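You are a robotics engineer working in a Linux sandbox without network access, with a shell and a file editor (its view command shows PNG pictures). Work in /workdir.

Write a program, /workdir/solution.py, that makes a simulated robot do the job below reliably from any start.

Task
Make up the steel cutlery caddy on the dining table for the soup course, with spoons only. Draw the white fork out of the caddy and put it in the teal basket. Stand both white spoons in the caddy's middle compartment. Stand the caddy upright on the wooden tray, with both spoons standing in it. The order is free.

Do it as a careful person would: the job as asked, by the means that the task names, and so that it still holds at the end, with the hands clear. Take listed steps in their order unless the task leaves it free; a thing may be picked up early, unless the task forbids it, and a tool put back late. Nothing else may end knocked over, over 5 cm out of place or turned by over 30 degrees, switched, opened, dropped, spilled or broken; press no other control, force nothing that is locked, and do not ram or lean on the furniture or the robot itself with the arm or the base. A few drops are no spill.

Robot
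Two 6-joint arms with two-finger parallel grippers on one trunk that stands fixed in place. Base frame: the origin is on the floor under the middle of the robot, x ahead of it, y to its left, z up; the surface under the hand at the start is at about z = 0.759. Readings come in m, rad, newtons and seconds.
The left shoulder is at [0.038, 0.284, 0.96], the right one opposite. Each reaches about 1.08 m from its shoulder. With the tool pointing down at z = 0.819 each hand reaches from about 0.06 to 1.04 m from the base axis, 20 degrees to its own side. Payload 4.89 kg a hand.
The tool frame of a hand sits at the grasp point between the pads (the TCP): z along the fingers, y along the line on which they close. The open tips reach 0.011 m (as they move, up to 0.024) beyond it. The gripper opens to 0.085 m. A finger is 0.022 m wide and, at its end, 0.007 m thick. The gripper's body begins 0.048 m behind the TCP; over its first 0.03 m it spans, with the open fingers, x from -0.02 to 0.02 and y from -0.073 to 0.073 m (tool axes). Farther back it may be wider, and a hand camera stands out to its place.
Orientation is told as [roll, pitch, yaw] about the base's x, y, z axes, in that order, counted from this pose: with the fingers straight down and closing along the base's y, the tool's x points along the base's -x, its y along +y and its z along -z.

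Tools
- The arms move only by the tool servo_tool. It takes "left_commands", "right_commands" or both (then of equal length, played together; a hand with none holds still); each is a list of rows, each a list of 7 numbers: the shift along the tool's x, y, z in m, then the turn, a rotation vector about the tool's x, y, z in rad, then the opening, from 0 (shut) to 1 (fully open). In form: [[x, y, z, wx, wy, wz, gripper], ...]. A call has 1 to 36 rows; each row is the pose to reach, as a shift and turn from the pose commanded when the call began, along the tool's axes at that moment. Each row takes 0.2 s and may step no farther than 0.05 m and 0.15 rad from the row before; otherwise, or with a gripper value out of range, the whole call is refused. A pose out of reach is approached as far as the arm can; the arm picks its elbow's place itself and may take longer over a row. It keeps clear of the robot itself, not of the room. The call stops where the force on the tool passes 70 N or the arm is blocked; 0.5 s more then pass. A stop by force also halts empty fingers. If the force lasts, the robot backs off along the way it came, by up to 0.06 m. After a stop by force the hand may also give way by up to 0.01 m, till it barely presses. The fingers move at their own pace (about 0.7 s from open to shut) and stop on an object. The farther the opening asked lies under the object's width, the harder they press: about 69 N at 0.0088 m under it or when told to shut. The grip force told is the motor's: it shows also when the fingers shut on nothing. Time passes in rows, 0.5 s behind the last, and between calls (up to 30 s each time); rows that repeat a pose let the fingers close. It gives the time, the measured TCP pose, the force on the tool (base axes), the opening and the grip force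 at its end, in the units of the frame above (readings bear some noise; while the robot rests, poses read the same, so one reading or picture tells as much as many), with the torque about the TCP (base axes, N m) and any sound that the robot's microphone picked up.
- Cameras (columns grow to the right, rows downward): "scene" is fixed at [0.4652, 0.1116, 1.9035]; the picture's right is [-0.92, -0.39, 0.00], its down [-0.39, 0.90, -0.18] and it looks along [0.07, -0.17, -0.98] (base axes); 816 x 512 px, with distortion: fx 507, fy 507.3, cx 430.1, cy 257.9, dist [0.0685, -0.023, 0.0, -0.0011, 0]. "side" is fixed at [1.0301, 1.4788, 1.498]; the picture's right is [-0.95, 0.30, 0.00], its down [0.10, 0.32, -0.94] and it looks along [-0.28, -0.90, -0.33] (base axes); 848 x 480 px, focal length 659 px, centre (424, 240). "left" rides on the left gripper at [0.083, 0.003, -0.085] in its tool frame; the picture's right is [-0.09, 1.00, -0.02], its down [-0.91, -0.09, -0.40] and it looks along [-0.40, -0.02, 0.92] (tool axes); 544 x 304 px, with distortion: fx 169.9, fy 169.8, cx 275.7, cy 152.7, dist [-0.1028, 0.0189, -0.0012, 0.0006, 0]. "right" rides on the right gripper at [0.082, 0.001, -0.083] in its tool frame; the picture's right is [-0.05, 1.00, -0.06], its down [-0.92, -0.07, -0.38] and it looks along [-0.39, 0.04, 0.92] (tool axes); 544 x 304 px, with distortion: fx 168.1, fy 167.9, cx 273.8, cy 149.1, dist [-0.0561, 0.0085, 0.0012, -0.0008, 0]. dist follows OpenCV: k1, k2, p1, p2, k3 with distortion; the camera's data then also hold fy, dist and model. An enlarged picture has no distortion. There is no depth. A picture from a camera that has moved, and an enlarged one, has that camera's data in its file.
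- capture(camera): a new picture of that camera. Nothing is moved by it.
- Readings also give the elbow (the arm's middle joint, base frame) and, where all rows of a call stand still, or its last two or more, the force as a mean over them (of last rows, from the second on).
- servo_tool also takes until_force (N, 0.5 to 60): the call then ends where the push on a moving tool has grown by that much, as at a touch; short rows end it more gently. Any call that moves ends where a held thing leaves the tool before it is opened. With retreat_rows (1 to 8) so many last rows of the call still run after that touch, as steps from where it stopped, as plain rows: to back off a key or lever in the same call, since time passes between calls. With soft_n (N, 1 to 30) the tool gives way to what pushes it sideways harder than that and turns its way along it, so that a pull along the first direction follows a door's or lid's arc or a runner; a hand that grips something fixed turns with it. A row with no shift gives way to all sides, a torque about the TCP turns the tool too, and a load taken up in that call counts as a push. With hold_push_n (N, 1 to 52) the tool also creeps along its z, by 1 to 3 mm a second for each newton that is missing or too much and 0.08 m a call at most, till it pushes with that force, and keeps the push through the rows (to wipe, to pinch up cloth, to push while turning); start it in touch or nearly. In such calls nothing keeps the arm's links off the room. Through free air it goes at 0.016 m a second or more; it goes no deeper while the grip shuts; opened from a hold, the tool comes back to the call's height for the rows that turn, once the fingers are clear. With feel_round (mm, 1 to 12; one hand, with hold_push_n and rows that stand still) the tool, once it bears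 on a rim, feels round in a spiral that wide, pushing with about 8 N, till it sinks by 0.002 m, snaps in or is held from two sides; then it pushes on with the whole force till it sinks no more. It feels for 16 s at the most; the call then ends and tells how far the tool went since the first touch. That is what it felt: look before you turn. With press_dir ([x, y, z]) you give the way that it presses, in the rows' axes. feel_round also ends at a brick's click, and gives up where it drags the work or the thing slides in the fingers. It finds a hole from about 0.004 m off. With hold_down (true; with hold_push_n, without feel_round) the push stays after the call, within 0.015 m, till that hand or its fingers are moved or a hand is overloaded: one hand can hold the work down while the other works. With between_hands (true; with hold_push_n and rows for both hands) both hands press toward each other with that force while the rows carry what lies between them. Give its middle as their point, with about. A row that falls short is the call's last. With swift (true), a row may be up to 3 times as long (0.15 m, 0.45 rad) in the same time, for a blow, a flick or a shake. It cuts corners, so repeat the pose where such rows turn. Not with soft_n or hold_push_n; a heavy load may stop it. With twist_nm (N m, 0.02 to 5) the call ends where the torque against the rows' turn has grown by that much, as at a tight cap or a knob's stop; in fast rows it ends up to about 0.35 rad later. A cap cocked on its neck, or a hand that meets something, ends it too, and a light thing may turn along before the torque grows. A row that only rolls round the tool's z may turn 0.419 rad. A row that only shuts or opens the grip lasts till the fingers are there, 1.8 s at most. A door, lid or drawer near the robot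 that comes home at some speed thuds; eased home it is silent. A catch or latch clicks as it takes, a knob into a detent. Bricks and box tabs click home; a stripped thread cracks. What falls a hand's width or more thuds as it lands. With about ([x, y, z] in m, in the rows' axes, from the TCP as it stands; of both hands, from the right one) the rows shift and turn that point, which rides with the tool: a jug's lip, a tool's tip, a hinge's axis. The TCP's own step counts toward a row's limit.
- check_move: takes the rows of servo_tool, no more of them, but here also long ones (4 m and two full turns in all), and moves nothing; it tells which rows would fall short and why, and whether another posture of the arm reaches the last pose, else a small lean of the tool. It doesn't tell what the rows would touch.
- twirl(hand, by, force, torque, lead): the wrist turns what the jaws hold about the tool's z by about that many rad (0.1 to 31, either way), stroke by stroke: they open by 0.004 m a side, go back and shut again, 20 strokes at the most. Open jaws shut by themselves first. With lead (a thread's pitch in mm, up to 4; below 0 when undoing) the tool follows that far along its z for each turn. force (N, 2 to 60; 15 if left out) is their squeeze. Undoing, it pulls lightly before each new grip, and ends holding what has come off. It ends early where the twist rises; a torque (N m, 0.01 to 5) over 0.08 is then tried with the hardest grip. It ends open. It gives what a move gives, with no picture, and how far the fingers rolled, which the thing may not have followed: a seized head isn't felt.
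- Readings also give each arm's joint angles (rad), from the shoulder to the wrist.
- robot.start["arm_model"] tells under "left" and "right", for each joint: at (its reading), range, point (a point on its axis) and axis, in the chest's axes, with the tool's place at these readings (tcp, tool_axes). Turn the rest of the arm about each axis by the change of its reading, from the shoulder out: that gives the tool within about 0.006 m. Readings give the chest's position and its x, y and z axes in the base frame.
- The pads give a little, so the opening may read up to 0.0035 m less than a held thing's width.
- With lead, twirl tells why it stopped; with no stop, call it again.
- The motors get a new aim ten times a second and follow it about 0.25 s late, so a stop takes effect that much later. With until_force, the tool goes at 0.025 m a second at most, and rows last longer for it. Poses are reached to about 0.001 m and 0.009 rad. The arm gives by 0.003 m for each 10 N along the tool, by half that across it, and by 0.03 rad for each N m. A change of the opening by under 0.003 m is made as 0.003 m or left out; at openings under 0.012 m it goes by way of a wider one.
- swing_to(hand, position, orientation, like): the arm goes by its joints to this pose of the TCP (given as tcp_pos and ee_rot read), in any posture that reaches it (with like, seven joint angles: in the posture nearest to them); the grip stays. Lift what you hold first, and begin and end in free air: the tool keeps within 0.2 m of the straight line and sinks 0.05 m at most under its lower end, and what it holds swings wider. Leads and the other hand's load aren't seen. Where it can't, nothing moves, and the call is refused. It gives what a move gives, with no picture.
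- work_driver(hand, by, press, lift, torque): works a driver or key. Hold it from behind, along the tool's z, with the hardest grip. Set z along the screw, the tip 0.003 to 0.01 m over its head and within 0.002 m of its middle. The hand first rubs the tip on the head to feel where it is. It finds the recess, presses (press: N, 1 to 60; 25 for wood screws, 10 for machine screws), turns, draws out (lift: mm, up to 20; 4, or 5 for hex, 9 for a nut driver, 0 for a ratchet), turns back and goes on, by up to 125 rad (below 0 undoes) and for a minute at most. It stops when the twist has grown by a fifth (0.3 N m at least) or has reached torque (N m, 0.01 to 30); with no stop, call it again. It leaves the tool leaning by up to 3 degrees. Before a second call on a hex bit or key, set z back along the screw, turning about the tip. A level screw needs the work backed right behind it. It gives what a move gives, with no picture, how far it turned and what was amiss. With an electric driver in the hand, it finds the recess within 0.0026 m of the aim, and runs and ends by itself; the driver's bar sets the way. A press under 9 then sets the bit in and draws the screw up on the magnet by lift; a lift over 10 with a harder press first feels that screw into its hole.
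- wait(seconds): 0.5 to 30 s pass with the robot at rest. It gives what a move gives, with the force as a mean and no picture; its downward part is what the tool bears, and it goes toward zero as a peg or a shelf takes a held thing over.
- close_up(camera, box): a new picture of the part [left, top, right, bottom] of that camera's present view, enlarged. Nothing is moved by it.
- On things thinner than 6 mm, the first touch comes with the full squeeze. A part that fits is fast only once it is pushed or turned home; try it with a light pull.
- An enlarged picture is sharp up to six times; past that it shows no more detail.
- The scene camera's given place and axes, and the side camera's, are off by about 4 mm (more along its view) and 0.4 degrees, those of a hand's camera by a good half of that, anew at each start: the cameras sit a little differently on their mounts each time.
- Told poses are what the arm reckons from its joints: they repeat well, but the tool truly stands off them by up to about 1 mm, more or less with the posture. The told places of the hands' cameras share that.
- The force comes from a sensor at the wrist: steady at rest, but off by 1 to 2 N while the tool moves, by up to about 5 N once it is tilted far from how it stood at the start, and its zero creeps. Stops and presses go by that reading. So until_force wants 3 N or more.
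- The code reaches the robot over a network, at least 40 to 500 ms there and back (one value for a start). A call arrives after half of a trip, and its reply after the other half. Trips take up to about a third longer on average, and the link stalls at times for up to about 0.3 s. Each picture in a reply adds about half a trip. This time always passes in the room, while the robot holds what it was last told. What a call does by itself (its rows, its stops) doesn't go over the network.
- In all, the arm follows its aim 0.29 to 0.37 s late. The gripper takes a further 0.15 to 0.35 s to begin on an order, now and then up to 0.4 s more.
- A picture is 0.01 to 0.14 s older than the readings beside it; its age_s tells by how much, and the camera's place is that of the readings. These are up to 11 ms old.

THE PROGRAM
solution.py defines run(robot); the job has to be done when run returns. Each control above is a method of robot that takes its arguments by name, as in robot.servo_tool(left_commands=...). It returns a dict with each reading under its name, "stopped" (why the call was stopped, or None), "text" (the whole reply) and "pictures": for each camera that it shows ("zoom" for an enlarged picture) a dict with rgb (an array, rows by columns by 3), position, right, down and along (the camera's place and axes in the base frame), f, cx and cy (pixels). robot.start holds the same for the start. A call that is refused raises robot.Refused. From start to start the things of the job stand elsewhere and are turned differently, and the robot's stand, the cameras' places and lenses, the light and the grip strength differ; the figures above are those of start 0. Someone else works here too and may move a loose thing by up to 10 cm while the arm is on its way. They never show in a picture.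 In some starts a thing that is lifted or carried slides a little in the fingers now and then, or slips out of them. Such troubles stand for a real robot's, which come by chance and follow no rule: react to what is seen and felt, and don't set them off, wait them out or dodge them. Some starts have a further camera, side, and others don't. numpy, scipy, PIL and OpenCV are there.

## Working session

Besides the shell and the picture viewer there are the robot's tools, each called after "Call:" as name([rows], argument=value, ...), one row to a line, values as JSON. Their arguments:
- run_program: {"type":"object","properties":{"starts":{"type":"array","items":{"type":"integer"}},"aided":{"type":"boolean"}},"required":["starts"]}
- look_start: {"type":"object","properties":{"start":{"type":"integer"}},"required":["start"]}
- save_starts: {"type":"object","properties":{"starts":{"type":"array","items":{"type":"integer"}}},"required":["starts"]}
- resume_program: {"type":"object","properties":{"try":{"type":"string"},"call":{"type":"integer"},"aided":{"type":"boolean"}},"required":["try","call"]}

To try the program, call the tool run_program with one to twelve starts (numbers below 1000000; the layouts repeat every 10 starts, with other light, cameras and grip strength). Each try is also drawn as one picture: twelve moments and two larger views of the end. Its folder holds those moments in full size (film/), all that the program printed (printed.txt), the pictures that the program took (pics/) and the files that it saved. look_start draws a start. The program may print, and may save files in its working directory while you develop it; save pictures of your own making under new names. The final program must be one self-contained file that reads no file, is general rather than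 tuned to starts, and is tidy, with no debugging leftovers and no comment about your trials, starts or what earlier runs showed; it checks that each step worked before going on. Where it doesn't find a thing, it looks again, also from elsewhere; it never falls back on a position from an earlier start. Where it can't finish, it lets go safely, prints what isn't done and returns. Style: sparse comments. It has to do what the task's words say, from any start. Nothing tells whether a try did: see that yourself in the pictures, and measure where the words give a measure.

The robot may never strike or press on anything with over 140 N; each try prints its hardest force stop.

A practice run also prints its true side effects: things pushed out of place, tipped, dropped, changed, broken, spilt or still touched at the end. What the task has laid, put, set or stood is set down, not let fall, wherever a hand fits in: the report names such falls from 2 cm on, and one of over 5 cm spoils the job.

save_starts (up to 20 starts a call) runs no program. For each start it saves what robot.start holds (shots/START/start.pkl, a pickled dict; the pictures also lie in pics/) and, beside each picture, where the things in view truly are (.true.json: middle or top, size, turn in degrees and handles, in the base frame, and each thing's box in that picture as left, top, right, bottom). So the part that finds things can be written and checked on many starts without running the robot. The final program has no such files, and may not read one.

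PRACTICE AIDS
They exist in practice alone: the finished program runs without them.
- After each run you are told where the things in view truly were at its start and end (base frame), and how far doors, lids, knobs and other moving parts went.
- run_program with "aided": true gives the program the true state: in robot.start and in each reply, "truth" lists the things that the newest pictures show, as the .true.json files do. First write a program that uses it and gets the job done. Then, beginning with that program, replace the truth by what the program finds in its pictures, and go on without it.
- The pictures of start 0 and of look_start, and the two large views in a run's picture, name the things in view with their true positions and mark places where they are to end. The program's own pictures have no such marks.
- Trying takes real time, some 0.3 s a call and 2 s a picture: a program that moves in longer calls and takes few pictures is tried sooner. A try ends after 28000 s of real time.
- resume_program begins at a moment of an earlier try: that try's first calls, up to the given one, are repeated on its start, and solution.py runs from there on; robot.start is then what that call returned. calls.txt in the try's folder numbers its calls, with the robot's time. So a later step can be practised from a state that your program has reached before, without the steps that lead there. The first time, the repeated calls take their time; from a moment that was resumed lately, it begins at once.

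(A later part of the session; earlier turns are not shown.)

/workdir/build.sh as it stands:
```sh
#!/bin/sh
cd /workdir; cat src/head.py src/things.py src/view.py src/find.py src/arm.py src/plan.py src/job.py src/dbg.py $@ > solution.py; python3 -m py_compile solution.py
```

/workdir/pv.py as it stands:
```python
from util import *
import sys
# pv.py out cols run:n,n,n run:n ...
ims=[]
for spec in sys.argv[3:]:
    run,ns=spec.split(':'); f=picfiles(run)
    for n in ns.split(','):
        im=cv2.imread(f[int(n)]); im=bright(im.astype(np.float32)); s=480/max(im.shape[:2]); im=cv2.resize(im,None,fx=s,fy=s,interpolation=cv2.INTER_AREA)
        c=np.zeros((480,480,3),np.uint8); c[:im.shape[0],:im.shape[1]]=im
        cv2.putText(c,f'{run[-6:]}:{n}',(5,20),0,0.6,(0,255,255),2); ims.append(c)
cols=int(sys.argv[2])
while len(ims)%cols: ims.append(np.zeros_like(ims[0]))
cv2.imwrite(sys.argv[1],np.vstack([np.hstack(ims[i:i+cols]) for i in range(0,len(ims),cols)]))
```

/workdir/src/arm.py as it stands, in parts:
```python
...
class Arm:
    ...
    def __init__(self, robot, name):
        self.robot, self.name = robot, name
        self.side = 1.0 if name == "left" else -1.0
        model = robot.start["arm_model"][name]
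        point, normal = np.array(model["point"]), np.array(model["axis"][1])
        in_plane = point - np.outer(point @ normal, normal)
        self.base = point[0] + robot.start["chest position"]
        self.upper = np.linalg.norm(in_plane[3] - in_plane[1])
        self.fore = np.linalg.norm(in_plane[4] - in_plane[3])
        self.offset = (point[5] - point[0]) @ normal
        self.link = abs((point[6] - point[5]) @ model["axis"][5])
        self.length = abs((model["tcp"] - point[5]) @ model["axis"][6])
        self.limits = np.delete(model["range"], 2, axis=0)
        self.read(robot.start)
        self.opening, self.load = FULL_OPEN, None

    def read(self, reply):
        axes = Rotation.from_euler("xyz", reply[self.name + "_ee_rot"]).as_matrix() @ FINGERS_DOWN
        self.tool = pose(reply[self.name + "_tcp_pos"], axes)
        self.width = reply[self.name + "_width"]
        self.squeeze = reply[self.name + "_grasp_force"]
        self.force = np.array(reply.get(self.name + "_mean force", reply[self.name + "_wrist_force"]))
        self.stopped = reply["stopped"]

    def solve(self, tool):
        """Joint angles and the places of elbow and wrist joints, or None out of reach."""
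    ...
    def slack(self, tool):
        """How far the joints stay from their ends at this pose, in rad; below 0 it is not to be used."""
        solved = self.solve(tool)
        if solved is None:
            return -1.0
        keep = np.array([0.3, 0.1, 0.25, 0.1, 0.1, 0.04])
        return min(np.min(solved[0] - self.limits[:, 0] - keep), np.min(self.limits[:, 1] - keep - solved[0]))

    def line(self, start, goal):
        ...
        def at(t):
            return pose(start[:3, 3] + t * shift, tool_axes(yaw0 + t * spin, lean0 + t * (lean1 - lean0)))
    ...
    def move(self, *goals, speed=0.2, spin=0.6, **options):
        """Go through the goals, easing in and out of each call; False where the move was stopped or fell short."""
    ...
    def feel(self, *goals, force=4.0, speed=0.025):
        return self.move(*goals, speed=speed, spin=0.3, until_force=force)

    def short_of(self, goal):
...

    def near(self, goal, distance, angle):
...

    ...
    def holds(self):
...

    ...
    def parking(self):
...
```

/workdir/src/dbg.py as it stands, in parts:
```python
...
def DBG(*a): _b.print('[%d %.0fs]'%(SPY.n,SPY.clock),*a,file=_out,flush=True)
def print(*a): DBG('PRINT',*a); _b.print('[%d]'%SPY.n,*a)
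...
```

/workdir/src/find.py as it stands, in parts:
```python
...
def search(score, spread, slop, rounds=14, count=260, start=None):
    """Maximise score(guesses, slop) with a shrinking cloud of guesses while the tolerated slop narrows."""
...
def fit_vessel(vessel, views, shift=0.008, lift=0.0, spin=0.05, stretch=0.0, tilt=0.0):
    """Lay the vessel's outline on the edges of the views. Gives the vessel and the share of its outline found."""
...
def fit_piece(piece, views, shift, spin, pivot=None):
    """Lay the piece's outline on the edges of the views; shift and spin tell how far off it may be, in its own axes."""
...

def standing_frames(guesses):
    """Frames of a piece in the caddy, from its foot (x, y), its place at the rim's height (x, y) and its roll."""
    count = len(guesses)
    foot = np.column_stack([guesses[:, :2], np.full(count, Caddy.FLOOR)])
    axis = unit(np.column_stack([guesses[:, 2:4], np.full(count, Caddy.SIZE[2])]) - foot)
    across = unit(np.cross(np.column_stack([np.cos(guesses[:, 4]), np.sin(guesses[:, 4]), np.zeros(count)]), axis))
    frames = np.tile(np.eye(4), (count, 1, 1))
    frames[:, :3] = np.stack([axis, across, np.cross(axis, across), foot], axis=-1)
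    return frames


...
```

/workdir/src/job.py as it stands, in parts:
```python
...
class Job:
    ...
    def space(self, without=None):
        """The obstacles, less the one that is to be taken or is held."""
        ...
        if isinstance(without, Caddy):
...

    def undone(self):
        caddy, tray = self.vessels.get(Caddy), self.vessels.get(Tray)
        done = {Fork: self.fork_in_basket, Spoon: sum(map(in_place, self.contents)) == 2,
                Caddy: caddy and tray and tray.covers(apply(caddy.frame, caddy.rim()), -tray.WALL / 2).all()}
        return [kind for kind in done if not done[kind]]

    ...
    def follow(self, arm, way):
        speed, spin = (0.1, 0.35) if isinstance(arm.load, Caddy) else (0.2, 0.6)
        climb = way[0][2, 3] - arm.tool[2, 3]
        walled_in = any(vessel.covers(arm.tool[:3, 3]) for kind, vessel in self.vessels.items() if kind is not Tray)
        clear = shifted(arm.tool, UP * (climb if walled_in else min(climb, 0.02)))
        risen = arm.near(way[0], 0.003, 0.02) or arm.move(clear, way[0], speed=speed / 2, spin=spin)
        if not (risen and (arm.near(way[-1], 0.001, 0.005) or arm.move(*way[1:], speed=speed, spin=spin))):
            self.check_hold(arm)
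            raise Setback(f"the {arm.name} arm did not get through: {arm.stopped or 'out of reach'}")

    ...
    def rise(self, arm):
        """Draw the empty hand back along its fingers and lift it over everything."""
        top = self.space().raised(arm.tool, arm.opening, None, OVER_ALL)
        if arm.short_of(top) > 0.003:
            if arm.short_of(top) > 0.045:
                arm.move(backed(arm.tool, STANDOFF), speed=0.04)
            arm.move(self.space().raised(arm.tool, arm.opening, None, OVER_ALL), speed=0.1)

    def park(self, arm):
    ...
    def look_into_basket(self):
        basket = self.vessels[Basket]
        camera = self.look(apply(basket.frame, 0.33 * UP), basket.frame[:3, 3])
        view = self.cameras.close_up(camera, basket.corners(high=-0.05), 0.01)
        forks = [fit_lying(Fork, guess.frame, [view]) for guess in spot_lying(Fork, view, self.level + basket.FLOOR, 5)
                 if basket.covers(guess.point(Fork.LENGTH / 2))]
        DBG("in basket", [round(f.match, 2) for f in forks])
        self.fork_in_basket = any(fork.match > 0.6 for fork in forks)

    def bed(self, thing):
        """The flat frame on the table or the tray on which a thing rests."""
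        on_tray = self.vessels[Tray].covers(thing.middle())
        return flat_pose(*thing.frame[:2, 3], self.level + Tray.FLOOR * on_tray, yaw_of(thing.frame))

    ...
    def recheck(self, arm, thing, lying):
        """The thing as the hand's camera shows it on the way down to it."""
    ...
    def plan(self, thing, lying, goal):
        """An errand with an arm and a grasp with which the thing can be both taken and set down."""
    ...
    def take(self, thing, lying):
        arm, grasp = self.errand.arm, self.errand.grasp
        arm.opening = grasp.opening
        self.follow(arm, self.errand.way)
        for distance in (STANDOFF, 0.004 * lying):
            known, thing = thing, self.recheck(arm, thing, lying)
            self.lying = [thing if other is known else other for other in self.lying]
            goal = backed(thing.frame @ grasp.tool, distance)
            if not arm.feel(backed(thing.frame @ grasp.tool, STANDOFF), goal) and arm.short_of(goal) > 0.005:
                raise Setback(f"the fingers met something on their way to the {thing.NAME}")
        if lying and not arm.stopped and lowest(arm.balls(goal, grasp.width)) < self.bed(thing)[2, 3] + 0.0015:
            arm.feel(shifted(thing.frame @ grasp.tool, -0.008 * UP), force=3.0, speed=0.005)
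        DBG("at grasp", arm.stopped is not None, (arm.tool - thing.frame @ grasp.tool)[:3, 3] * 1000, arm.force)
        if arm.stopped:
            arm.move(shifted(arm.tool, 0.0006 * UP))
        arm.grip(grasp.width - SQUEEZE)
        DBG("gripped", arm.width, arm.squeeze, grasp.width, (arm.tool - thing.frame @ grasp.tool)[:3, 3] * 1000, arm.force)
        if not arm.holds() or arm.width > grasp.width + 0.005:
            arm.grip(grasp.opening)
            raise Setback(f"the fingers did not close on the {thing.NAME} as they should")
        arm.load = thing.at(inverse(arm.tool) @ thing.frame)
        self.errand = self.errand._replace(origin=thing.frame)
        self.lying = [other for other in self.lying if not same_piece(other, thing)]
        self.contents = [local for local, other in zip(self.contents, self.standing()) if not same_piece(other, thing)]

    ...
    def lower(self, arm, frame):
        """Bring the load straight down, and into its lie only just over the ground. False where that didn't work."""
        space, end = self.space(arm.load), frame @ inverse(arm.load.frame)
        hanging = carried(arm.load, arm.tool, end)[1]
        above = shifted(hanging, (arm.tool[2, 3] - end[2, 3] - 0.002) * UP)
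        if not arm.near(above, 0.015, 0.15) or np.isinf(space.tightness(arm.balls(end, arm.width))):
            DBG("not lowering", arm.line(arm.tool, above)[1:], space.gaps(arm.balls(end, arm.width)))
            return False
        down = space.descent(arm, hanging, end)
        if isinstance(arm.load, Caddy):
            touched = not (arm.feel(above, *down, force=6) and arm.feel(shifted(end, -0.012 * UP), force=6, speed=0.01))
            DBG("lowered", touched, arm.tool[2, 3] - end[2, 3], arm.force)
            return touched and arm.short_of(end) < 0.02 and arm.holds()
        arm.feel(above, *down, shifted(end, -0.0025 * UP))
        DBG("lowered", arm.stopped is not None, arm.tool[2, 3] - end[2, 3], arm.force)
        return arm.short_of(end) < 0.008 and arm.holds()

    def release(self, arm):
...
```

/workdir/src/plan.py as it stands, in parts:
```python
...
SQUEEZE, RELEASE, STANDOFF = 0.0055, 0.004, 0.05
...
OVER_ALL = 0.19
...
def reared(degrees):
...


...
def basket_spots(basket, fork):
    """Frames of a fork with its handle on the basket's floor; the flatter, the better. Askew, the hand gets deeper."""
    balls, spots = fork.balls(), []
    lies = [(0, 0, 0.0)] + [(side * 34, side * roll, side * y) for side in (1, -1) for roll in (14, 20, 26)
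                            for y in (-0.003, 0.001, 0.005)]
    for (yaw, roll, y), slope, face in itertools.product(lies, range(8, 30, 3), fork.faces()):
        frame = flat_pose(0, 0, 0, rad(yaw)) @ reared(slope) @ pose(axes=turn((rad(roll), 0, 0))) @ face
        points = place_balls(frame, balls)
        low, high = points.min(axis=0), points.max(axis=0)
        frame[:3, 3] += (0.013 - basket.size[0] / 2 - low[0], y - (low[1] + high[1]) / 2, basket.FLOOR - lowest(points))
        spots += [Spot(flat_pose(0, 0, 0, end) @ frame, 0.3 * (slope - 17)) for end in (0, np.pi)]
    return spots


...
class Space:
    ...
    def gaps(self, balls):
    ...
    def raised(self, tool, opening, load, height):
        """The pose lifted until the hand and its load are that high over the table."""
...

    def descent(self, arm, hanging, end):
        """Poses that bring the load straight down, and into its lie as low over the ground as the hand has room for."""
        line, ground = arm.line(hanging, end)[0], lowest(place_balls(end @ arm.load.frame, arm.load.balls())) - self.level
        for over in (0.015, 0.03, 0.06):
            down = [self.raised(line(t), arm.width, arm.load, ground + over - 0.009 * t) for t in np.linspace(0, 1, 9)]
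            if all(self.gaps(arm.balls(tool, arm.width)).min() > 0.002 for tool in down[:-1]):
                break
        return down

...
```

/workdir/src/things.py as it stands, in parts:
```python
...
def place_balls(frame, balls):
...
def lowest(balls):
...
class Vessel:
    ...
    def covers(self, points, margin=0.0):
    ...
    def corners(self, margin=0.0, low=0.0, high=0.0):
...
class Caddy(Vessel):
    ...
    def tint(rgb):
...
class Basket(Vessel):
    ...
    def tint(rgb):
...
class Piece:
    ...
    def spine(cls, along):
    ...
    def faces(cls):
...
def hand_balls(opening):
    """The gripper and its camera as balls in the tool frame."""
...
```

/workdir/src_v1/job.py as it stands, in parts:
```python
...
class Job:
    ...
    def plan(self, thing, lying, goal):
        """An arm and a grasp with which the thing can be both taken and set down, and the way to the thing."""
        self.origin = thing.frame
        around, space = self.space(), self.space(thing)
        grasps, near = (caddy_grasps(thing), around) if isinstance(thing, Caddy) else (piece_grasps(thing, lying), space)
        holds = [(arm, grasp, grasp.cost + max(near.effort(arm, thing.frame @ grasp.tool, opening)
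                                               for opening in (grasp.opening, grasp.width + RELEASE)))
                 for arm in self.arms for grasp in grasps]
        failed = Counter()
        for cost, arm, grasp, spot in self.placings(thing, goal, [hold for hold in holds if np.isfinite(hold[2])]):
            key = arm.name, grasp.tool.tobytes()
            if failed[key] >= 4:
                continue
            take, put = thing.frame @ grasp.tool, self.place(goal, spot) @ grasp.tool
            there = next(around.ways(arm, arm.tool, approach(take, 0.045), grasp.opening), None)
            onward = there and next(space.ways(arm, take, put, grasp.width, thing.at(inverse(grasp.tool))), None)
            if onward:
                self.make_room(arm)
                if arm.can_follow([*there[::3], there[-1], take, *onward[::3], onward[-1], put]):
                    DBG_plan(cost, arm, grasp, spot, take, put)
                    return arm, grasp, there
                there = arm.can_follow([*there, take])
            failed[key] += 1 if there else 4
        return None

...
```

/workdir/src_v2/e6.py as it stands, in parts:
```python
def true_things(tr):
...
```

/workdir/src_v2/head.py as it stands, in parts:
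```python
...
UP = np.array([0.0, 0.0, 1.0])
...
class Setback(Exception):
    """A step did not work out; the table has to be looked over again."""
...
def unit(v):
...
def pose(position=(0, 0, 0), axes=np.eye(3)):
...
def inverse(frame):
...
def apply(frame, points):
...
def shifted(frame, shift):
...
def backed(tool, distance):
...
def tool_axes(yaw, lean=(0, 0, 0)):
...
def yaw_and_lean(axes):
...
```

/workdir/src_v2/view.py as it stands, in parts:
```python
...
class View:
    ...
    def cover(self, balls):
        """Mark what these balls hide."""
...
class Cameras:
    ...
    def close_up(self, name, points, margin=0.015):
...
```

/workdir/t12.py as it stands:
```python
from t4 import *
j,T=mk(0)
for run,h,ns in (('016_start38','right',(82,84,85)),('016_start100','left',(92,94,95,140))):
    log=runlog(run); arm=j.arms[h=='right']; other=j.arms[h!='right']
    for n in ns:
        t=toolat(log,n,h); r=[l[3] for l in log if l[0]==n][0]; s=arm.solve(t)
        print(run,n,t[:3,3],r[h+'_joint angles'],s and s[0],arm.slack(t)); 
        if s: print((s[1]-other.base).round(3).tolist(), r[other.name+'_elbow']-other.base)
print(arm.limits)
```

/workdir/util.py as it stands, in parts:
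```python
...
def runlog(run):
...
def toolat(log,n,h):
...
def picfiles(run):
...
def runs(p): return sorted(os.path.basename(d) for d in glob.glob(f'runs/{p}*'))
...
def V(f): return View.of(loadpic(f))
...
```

```bash
cd /workdir && python3 - <<'EOF'
p='src/plan.py'; s=open(p).read()
s=s.replace('''    lies = [(0, 0, 0.0)] + [(side * 34, side * roll, side * y) for side in (1, -1) for roll in (14, 20, 26)
                            for y in (-0.003, 0.001, 0.005)]
    for (yaw, roll, y), slope, face in itertools.product(lies, range(8, 30, 3), fork.faces()):
''','''    askew = np.array(list(itertools.product((34, 37), (14, 20, 26), (-0.003, 0.001, 0.005))))
    for (yaw, roll, y), slope, face in itertools.product([(0, 0, 0), *askew, *-askew], range(14, 30, 3), fork.faces()):
''')
s=s.replace('''    def descent(self, arm, hanging, end):''','''    def centred(self, arm, tool):
        """The pose shifted by a few millimetres to where the hand and its load have the most room on their way down."""
        hand, load = arm.balls(tool, arm.width), place_balls(tool @ arm.load.frame, arm.load.balls())
        balls = np.vstack([hand + (0, 0, up, 0) for up in (0, 0.012, 0.028)] + [load - (0, 0, 0, 0.002)])
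        shifts = [np.array([x, y, 0, 0]) for x, y in itertools.product(np.linspace(-0.006, 0.006, 9), repeat=2)]
        best = max(shifts, key=lambda shift: min(*self.gaps(balls + shift), 0.007) - 0.15 * np.linalg.norm(shift))
        return shifted(tool, best[:3])

    def descent(self, arm, hanging, end):''')
open(p,'w').write(s)

p='src/arm.py'; s=open(p).read()
s=s.replace('''        self.read(robot.start)
''','''        elbow, outer, knee, _ = self.solve(self.parking())[1]
        self.other_upper_arm = (np.linspace(self.base, elbow, 8) + knee - outer) * (1, -1, 1)
        self.read(robot.start)
''')
s=s.replace('''        keep = np.array([0.3, 0.1, 0.25, 0.1, 0.1, 0.04])
        return min(np.min(solved[0] - self.limits[:, 0] - keep), np.min(self.limits[:, 1] - keep - solved[0]))
''','''        (angles, joints), keep = solved, np.array([0.3, 0.1, 0.25, 0.1, 0.1, 0.04])
        apart = np.linalg.norm(joints[2:, None] - self.other_upper_arm, axis=-1).min()
        return min(*angles - self.limits[:, 0] - keep, *self.limits[:, 1] - keep - angles, 10 * (apart - 0.15))

    def eased(self, tool):
        """The pose, drawn towards an upright one at half reach as far as it takes to be in reach."""
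        middle = self.base + 0.55 * unit((tool[:3, 3] - self.base) * (1, 1, 0))
        line = self.line(tool, pose((*middle[:2], tool[2, 3]), tool_axes(yaw_and_lean(tool[:3, :3])[0])))[0]
        return next((step for step in map(line, np.linspace(0, 0.5, 26)) if self.slack(step) >= 0), tool)
''')
open(p,'w').write(s)

p='src/job.py'; s=open(p).read()
s=s.replace('''        top = self.space().raised(arm.tool, arm.opening, None, OVER_ALL)
        if arm.short_of(top) > 0.003:
            if arm.short_of(top) > 0.045:
                arm.move(backed(arm.tool, STANDOFF), speed=0.04)
            arm.move(self.space().raised(arm.tool, arm.opening, None, OVER_ALL), speed=0.1)
''','''        space = self.space()
        climb = arm.short_of(space.raised(arm.tool, arm.opening, None, OVER_ALL))
        if climb > 0.045:
            arm.move(backed(arm.tool, STANDOFF), speed=0.04)
        if climb > 0.01:
            arm.move(*(arm.eased(space.raised(arm.tool, arm.opening, None, h)) for h in (0.14, OVER_ALL)), speed=0.1)
''')
s=s.replace('''        space, end = self.space(arm.load), frame @ inverse(arm.load.frame)
''','''        space = self.space(arm.load)
        end = space.centred(arm, frame @ inverse(arm.load.frame))
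''').replace("arm.near(above, 0.015, 0.15)","arm.near(above, 0.025, 0.15)")
a=s.index('        for distance in (STANDOFF, 0.004 * lying):'); b=s.index('        DBG("at grasp"')
s=s[:a]+'''        for distance in (STANDOFF, 0.004):
            known, thing = thing, self.recheck(arm, thing, lying)
            self.lying = [thing if other is known else other for other in self.lying]
            goal = thing.frame @ grasp.tool
            if not arm.feel(backed(goal, STANDOFF), backed(goal, distance)) and arm.short_of(goal) > distance + 0.004:
                raise Setback(f"the fingers met something on their way to the {thing.NAME}")
        to_ground = lowest(arm.balls(goal, grasp.width)) < self.bed(thing)[2, 3] + 0.0015
        if not arm.stopped:
            arm.feel(goal, shifted(goal, -0.006 * to_ground * UP), force=3.0, speed=0.005)
'''+s[b:]
open(p,'w').write(s)
EOF
python3 t12.py | grep -E "^016"; ./build.sh && ./t4all.sh | grep -E -A1 "FAIL|Error|yaw -?(34|146|37|143) elev [12]" | grep -v "^--" | paste - - | cut -c1-190; ./show.sh 016_start109 "survey|caddy share|calibrate|contents|check_move|gone|caddy \[|guesses" 170 | sed -E 's/\[ ?0\.[0-9]+ +-?[0-9.]+ +[0-9.]+ ?\]//' | sed -n 8,60p | grep -v -E "recheck|at grasp"
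```

```text
016_start38 82 [0.5951 0.0267 0.8318] [0.456, 1.093, 0.0, 0.677, 1.044, 1.44, 0.169] [0.4561 1.0942 0.6757 1.0432 1.4404 0.1706] 0.3908156861658374
016_start38 84 [0.6279 0.0356 0.8688] [0.449, 1.243, 0.0, 0.284, 0.799, 1.445, 0.164] [0.4491 1.2452 0.2781 0.7966 1.4465 0.164 ] -0.0068058783517702115
016_start38 85 [0.6252 0.0343 0.9233] [0.449, 1.262, 0.0, 0.101, 0.648, 1.447, 0.166] [0.4493 1.2631 0.0988 0.6464 1.4469 0.1672] -0.1860844640367137
016_start100 92 [ 0.2852 -0.1018  0.831 ] [1.08, 0.677, 0.0, 1.473, 1.618, 1.936, -0.538] [ 1.0793  0.6783  1.4717  1.6178  1.9355 -0.5379] -0.1614067249353554
016_start100 94 [ 0.2852 -0.1015  0.8297] [1.08, 0.679, 0.0, 1.473, 1.62, 1.936, -0.538] [ 1.0791  0.6794  1.4736  1.621   1.9356 -0.5381] -0.16038276723703282
016_start100 95 [ 0.2852 -0.1015  0.8298] [1.079, 0.679, 0.0, 1.473, 1.62, 1.936, -0.538] [ 1.0791  0.6793  1.4736  1.6208  1.9356 -0.5381] -0.16032419594961433
016_start100 140 [ 0.289  -0.0753  0.7921] [1.052, 0.689, 0.0, 1.574, 1.733, 1.939, -0.564] [ 1.0517  0.6888  1.5764  1.7353  1.9391 -0.5634] 0.08585065296361272
plan 3.75 right pad [92 1 16] tilt 42 roll -6 open 0.022 lean 25 -> 33 slack 0.79 0.43 spot [91 47 5] yaw -146 elev 14 face 1	 gaps take [126 142 1] put [221 3 215]
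plan 2.86 right pad [90 1 14] tilt 42 roll -6 open 0.018 lean 27 -> 33 slack 0.61 0.89 spot [-91 -47 5] yaw 34 elev 14 face 1	 gaps take [166 156 3] put [264 3 146]
plan 2.68 right pad [90 1 14] tilt 42 roll -6 open 0.018 lean 27 -> 33 slack 1.12 0.32 spot [-91 48 4] yaw -34 elev 14 face 1	 gaps take [ 73 267 3] put [491 3 264]
plan 3.02 left pad [90 1 14] tilt 42 roll -6 open 0.018 lean 25 -> 33 slack 1.02 0.77 spot [-91 -47 5] yaw 34 elev 14 face 1	 gaps take [182 427 2] put [195 3 281]
plan 2.90 right pad [90 1 14] tilt 42 roll -6 open 0.018 lean 27 -> 33 slack 0.74 0.49 spot [-91 48 4] yaw -34 elev 14 face 1	 gaps take [95 32 3] put [254 3 90]
plan 2.72 right pad [90 1 14] tilt 42 roll -6 open 0.018 lean 27 -> 33 slack 0.71 0.88 spot [-91 48 4] yaw -34 elev 14 face 1	 gaps take [220 50 4] put [205 3 55]
plan 4.33 right pad [92 -1 16] tilt 42 roll 6 open 0.018 lean 25 -> 33 slack 0.80 0.59 spot [-91 -48 4] yaw 34 elev 14 face 1	 gaps take [133 204 1] put [402 3 106]
plan 2.75 right pad [90 1 14] tilt 42 roll -6 open 0.022 lean 27 -> 33 slack 1.11 0.86 spot [-91 -47 5] yaw 34 elev 14 face 1	 gaps take [74 88 2] put [235 3 84]
plan 2.81 left pad [90 1 14] tilt 42 roll -6 open 0.018 lean 27 -> 33 slack 0.41 1.02 spot [ 91 -48 4] yaw 146 elev 14 face 1	 gaps take [168 112 3] put [315 3 159]
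plan 2.85 right pad [90 1 14] tilt 42 roll -6 open 0.018 lean 27 -> 33 slack 0.85 0.95 spot [-91 48 4] yaw -34 elev 14 face 1	 gaps take [224 56 3] put [293 3 67]
[29 56s] PRINT Looking again: the fork has slipped out of the fingers.
[45 74s] in basket [(0.46)]
[48 80s] examined fork m0.53  tilt 5 up -1.00 err head[-415 -61 2] foot[-209 -166 -6] true tilt 0
[51 84s] examined fork m0.49  tilt -0 up 1.00 err head[-414 -61 -6] foot[-214 -170 -5] true tilt 0
[60 95s] examined fork m0.28  tilt -0 up 1.00 err head[123 -1 -5] foot[141 -66 -5] true tilt 0
[63 98s] examined fork m0.17  tilt 5 up -1.00 err head[156 126 3] foot[161 92 -5] true tilt 0
[66 102s] examined fork m0.28  tilt 5 up -1.00 err head[ 89 -43 1] foot[340 4 -6] true tilt 0
[77 116s] examined fork m0.32  tilt -0 up 1.00 err head[ 15 293 -5] foot[190 171 -5] true tilt 0
[82 128s] examined fork m0.42  tilt -0 up 1.00 err head[ 11 223 -5] foot[ 95 345 -5] true tilt 0
[97 142s] examined fork m0.44  tilt -0 up 1.00 err head[-92 -58 -5] foot[162 -19 -5] true tilt 0
[97 142s] PRINT No fork is found that a hand can take now.
[113 161s] in basket [(0.68)]
[116 167s] examined spoon m0.90  tilt 0 up 1.00 err head[-1 1 0] foot[-1 1 -0] true tilt 0
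[119 170s] examined spoon m0.87  tilt -0 up 1.00 err head[-1 0 0] foot[-1 1 0] true tilt 0
[120 170s] plan 2.60 right pad [90 0 16] tilt 54 roll 0 open 0.023 lean 54 -> 24 slack 0.10 1.01 spot [ 4 0 10] yaw 0 elev 78 face 1
[126 190s] gripped 0.0105 50.4 0.0096 [-2.2342 -2.8947 1.9095] [-0.3 0.14 0.04]
[132 202s] in hand spoon m0.74  tilt 78 up 0.21 err head[-3 -0 -1] foot[-3 0 0] true tilt 78
[133 210s] lowered False -0.0016 [-0.5 0.4 2.4]
[135 212s] released 0.014 0.014 [-0.24 0.06 0.79]
[150 233s] standing head[ 28 0 127] foot[-28 -1 10] spoon m0.77  tilt 61 up 0.49 err head[-2 1 -1] foot[-2 -1 -0] true tilt 61
[153 242s] examined spoon m0.83  tilt 0 up 1.00 err head[-0 0 1] foot[-0 -1 -0] true tilt 0
[156 245s] examined spoon m0.86  tilt -0 up 1.00 err head[-2 0 1] foot[-2 -0 1] true tilt 0
[159 252s] plan 25.50 left pad [84 0 7] tilt -0 roll 0 open 0.024 lean 1 -> 0 slack 0.87 0.30 spot [646 -7 750] yaw 176 elev 0 face 1
[165 270s] gripped 0.0091 45.4 0.0092 [-0.3073 -1.1373 3.9422] [ 0.39 -0.84 -0.66]
[169 278s] in hand spoon m0.72  tilt 5 up 1.00 err head[ 1 -1 -20] foot[ 6 5 26] true tilt 25
[170 281s] servo_tool stopped in row 5 (left hand): the force on the tool changed by as much as was asked; the commanded pose now lies on the row's line, as far along as 
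[170 281s] lowered True 0.0285 [-1 0.2 1.4]
[173 282s] in hand spoon m0.71  tilt 2 up 1.00 err head[ -2 -2 -26] foot[ 9 5 34] true tilt 29
[174 284s] servo_tool stopped in row 3 (left hand): the force on the tool changed by as much as was asked; the commanded pose now lies on the row's line, as far along as 
[174 284s] lowered True 0.0301 [-0.4 0.9 1.2]
[177 286s] in hand spoon m0.72  tilt 0 up 1.00 err head[ -3 -1 -29] foot[11 5 38] true tilt 31
[178 287s] servo_tool stopped in row 3 (left hand): the force on the tool changed by as much as was asked; the commanded pose now lies on the row's line, as far along as 
[178 287s] lowered True 0.0316 
[181 289s] in hand spoon m0.76  tilt 4 up 1.00 err head[ -2 -1 -25] foot[ 9 5 38] true tilt 32
[182 291s] servo_tool stopped in row 3 (left hand): the force on the tool changed by as much as was asked; the commanded pose now lies on the row's line, as far along as 
[182 291s] lowered True 0.0343 [-0.6 -0.1 -0.8]
[186 294s] in hand spoon m0.75  tilt -0 up 1.00 err head[ -4 -1 -27] foot[12 4 45] true tilt 33
[187 296s] servo_tool stopped in row 3 (left hand): the force on the tool changed by as much as was asked; the commanded pose now lies on the row's line, as far along as 
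[187 296s] lowered True 0.0363 [-0.6 0.3 -0.7]
[187 296s] PRINT Looking again: the spoon did not go down into its place.
[191 304s] servo_tool stopped in row 3 (left hand): the force on the tool changed by as much as was asked; the commanded pose now lies on the row's line, as far along as 
[191 304s] lowered True 0.0309 [ 1.6 -1.6 2.3]
[192 306s] servo_tool stopped in row 3 (left hand): the force on the tool changed by as much as was asked; the commanded pose now lies on the row's line, as far along as 
[193 308s] released 0.0136 0.014 [ 1.39 -1.4 0.52]
[208 328s] standing head[ 28 0 127] foot[-28 -2 10] spoon m0.78  tilt 61 up 0.49 err head[-1 0 -1] foot[-1 -1 -0] true tilt 61
[211 338s] examined spoon m0.86  tilt 0 up 1.00 err head[-1 -0 0] foot[-1 0 0] true tilt 0
[214 341s] examined spoon m0.85  tilt -0 up 1.00 err head[-1 -0 1] foot[-1 1 1] true tilt 0
```

```bash
cd /workdir && cat > t14.py <<'EOF'
from t4 import *
import re
def cases(run):
    log=runlog(run); out=open(f'runs/{run}/out.txt').read().split('\n'); pf=picfiles(run)
    tr=lambda m:[x[3]['truth'] for x in log if x[0]<=m and x[1]=='servo_tool' and x[3].get('truth')][-1]
    rd=lambda m:[x[3] for x in log if x[0]<=m and x[1]=='servo_tool'][-1]
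    for l in out:
        if 'gripped' in l: g=int(l[1:].split()[0])
        m=re.search('in hand (spoon|fork)',l)
        if m:
            n=int(l[1:].split()[0]); h='left' if rd(n)['left_grasp_force']>5 else 'right'
            def near(k):
                T=true_things(tr(k)); t=toolat(log,k,h); c=T['spoon'] if m.group(1)=='spoon' else [T['fork']]
                return min(c,key=lambda p:np.linalg.norm(p.middle()-t[:3,3])),t
            p0,t0=near(g-1); p1,t1=near(n)
            v=V(pf[n]); v.cover(place_balls(t1,hand_balls(0.009)))
            yield n,p0.at(t1@inverse(t0)@p0.frame),p1,t1,v
if __name__=='__main__':
  for run in sys.argv[1:]:
    for n,held,true,tool,v in cases(run):
        pivot=apply(inverse(held.frame)@tool,0.017*UP)[0]; P=pose(held.spine(pivot))
        pitch=lambda p:np.degrees(np.arcsin((inverse(held.frame)@p.frame)[2,0]))
        row=[]
        for d in (-30,-15,0,15,30):
            f=fit_piece(held.at(held.frame@P@reared(d)@inverse(P)),[v],(0.003,0.0007,0.002),(0.03,0.08,0.03),pivot)
            row.append('%3.0f:%.2f'%(pitch(f),f.match))
        print(run[-3:],n,held.NAME,'true %3.0f'%pitch(true),' '.join(row))
EOF
export OMP_NUM_THREADS=1; (python3 t14.py 016_start109 016_start101 016_start107 016_start103 > /tmp/a.txt 2>&1 & python3 t14.py 016_start105 015_start39 015_start37 015_start32 016_start106 > /tmp/b.txt 2>&1; wait); cat /tmp/a.txt /tmp/b.txt; python3 pv.py v/a.png 3 016_start109:45,113,169
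```

```text
109 132 spoon true  -1 -22:0.65 -19:0.65  -2:0.76  -0:0.76  16:0.71
109 169 spoon true  25 -25:0.72 -19:0.68  10:0.75  16:0.76  24:0.77
109 173 spoon true  34 -25:0.71 -20:0.73  10:0.70  14:0.75  18:0.77
109 177 spoon true  38 -25:0.70 -19:0.74   8:0.72  15:0.78  18:0.77
109 181 spoon true  39 -24:0.77 -19:0.75  13:0.77  15:0.76  19:0.77
109 186 spoon true  44 -24:0.79 -21:0.77  12:0.77  17:0.79  19:0.79
109 227 spoon true   1 -26:0.64  -3:0.81  -1:0.82  14:0.83  16:0.85
109 264 spoon true  -0 -23:0.59  -8:0.71  -4:0.72   1:0.75  21:0.63
101 34 fork true  14 -18:0.56 -13:0.57  -1:0.65   5:0.61  17:0.51
101 39 fork true  14 -20:0.52 -14:0.53  -1:0.63   2:0.63  15:0.55
101 81 spoon true  -1 -21:0.64 -19:0.66  -2:0.80   2:0.78  30:0.66
101 120 spoon true   1 -11:0.80  -5:0.80  -1:0.86  11:0.76  19:0.81
101 198 spoon true   1 -11:0.77  -6:0.82  -1:0.86  11:0.77  19:0.80
101 239 spoon true  -0 -24:0.64  -5:0.81  -2:0.81   2:0.79  30:0.69
107 33 fork true  -0 -11:0.68  -1:0.84  -1:0.84   4:0.80  12:0.72
107 103 spoon true   1 -17:0.70  -0:0.86   0:0.87   4:0.83   8:0.81
107 139 spoon true   0 -20:0.69 -10:0.77  -7:0.77   0:0.79  26:0.70
107 207 spoon true  -0 -25:0.69 -10:0.69  -1:0.80  -1:0.80  25:0.71
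103 32 fork true  17 -20:0.55 -14:0.55  -2:0.61   2:0.58  13:0.54
103 37 fork true  15 -21:0.57 -10:0.63  -2:0.64  -0:0.64   4:0.61
103 97 spoon true  -0 -12:0.75  -6:0.78  -6:0.79  -2:0.79  20:0.75
103 135 spoon true   0 -35:0.58  -4:0.80  -4:0.80  -1:0.81  16:0.68
103 140 spoon true   0 -34:0.59  -6:0.78  -4:0.78  -1:0.81  14:0.70
105 31 fork true   0  -8:0.67  -3:0.75  -1:0.75   3:0.76  11:0.67
105 35 fork true   1  -9:0.68  -2:0.78   1:0.80   2:0.80   7:0.72
105 79 spoon true   0 -25:0.62  -3:0.77   0:0.78   1:0.78  15:0.63
105 119 spoon true   2 -18:0.67  -4:0.81  -4:0.82  14:0.80  16:0.79
105 157 spoon true  -0 -26:0.59  -7:0.78  -5:0.78  -2:0.76  28:0.58
t39 32 fork true   0 -31:0.45 -21:0.45   1:0.48   1:0.45  29:0.42
t39 70 spoon true  -2 -27:0.69  -5:0.81  -1:0.80   1:0.82  21:0.68
t39 109 spoon true   1  -7:0.80  -1:0.84  -1:0.85  10:0.79  14:0.71
t39 149 spoon true  -4 -24:0.67 -17:0.66  -7:0.70  -3:0.68  24:0.60
t37 31 fork true  -0 -18:0.52  -7:0.62   1:0.63   4:0.56  19:0.52
t37 132 spoon true  -1 -21:0.66 -19:0.65  -6:0.83  -2:0.83  19:0.64
t37 171 spoon true  -0 -24:0.64 -10:0.79  -7:0.79  -1:0.79  19:0.70
t32 33 fork true   0 -26:0.53 -18:0.54  -4:0.59   2:0.58  29:0.52
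t32 41 fork true  -1 -26:0.54 -17:0.54  -3:0.62   1:0.63  18:0.54
t32 85 spoon true  -5 -15:0.71 -11:0.75  -5:0.79  -4:0.81  22:0.72
t32 159 spoon true  -0 -17:0.76  -9:0.78  -5:0.79  -1:0.79  20:0.72
106 32 fork true   5 -24:0.42  -5:0.67   5:0.82   6:0.82  23:0.73
106 36 fork true   5 -28:0.44  -1:0.72   5:0.80   9:0.79  22:0.72
106 43 fork true  15 -31:0.42   1:0.81   5:0.83   9:0.84  22:0.74
106 84 spoon true  -0 -21:0.68 -17:0.67  -4:0.71  -0:0.71  29:0.69
106 123 spoon true  -1 -21:0.70  -3:0.77   0:0.78   1:0.78  13:0.76
```

View /workdir/v/a.png

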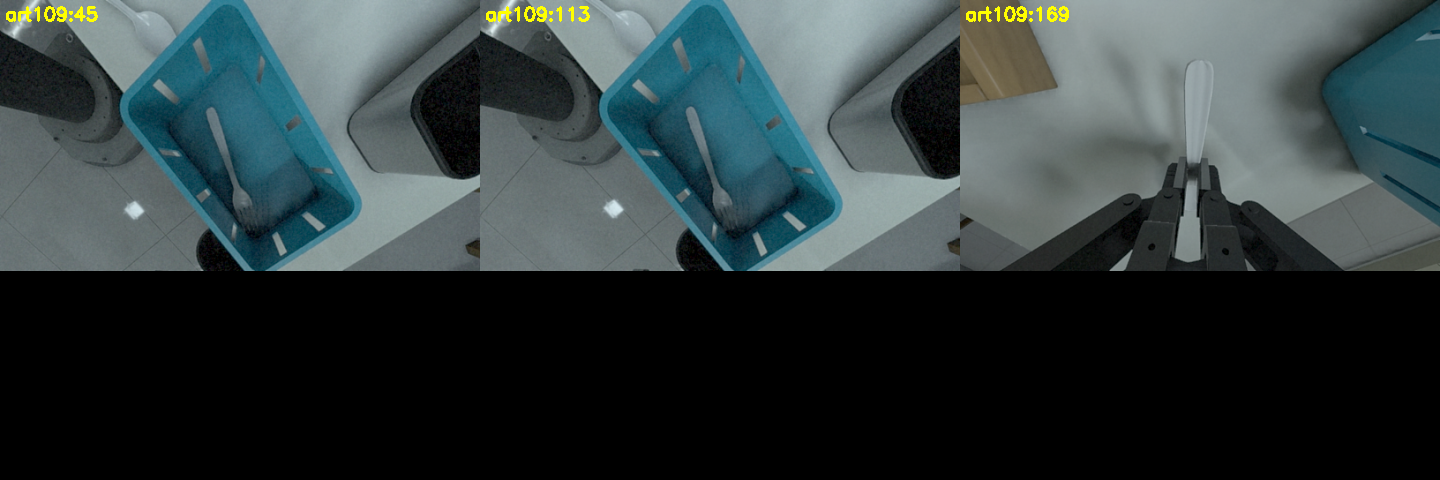

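```bash
cd /workdir && python3 - <<'EOF'
p='src/find.py'; s=open(p).read()
s=s.replace('''def standing_frames(guesses):''','''def white_on_floor(basket, view):
    """The area of the basket's floor that is not teal."""
    step = 0.001
    x, y = np.meshgrid(*(np.arange(-half, half, step) for half in basket.size[:2] / 2 - 0.01))
    colours, seen = view.colours(apply(basket.frame, np.dstack([x, y, np.full(x.shape, 0.008)])))
    teal = basket.tint(cv2.blur(colours, (3, 3)))
    return np.sum(seen & (teal < 0.55 * np.median(teal))) * step ** 2 * (np.median(teal) > 14)


def standing_frames(guesses):''')
open(p,'w').write(s)
p='src/job.py'; s=open(p).read()
a=s.index("        view = self.cameras.close_up(camera, basket.corners(high=-0.05), 0.01)"); b=s.index("    def bed(self")
s=s[:a]+'''        view = self.cameras.close_up(camera, basket.corners())
        basket, share = fit_vessel(basket, [view])
        DBG("in basket", share, white_on_floor(basket, view) * 1e6)
        self.fork_in_basket = share > 0.5 and white_on_floor(basket, view) > 0.025 ** 2

'''+s[b:]
s=s.replace('''        return arm.short_of(end) < 0.008 and arm.holds()
''','''        return arm.short_of(end) < (0.008 if self.walled_in(end) else 0.03) and arm.holds()
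''')
s=s.replace('''        walled_in = any(vessel.covers(arm.tool[:3, 3]) for kind, vessel in self.vessels.items() if kind is not Tray)
        clear = shifted(arm.tool, UP * (climb if walled_in else min(climb, 0.02)))
''','''        clear = shifted(arm.tool, UP * (climb if self.walled_in(arm.tool) else min(climb, 0.02)))
''')
s=s.replace('''    def undone(self):
''','''    def walled_in(self, tool):
        return any(vessel.covers(tool[:3, 3], 0.02) for kind, vessel in self.vessels.items() if kind is not Tray)

    def undone(self):
''')
open(p,'w').write(s)
EOF
cat > t15.py <<'EOF'
from t4 import *
res=[]
for run in runs('013')+runs('015')+runs('016'):
    log=runlog(run); pf=picfiles(run)
    tr=lambda m:[x[3]['truth'] for x in log if x[0]<=m and x[1]=='servo_tool' and x[3].get('truth')][-1]
    for l in open(f'runs/{run}/out.txt'):
        if 'in basket' in l:
            n=int(l[1:].split()[0]); T=true_things(tr(n)); v=V(pf[n]); b,sh=fit_vessel(T['basket'].at(shifted(T['basket'].frame,(0.004,-0.003,0))),[v])
            res.append('%s:%s %.2f %.0f'%(run[-3:],'in' if 'fork' in T and b.covers(T['fork'].middle()) else 'OUT' if 'fork' in T else '?',sh,white_on_floor(b,v)*1e6))
print(' | '.join(res))
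EOF
python3 t15.py; ./build.sh
```

```text
t30:in 0.96 2821 | t31:OUT 0.69 80 | t31:OUT 0.70 103 | t31:OUT 0.70 78 | t31:OUT 0.73 90 | t31:OUT 0.71 54 | t31:in 0.70 2495 | t32:in 0.76 2602 | t33:OUT 0.65 0 | t33:in 0.64 2438 | t34:in 0.70 2798 | t35:in 0.81 3779 | t36:in 0.74 2561 | t37:in 0.92 2598 | t39:in 0.68 3682 | 100:in 0.98 2408 | 101:in 0.87 2955 | 102:in 0.76 3101 | 103:in 0.98 2593 | 104:in 0.87 3077 | 105:in 0.50 2998 | 106:in 0.67 2141 | 107:in 0.75 2467 | 109:in 0.91 2304 | 109:in 0.90 2285 | t38:in 0.59 2739
```

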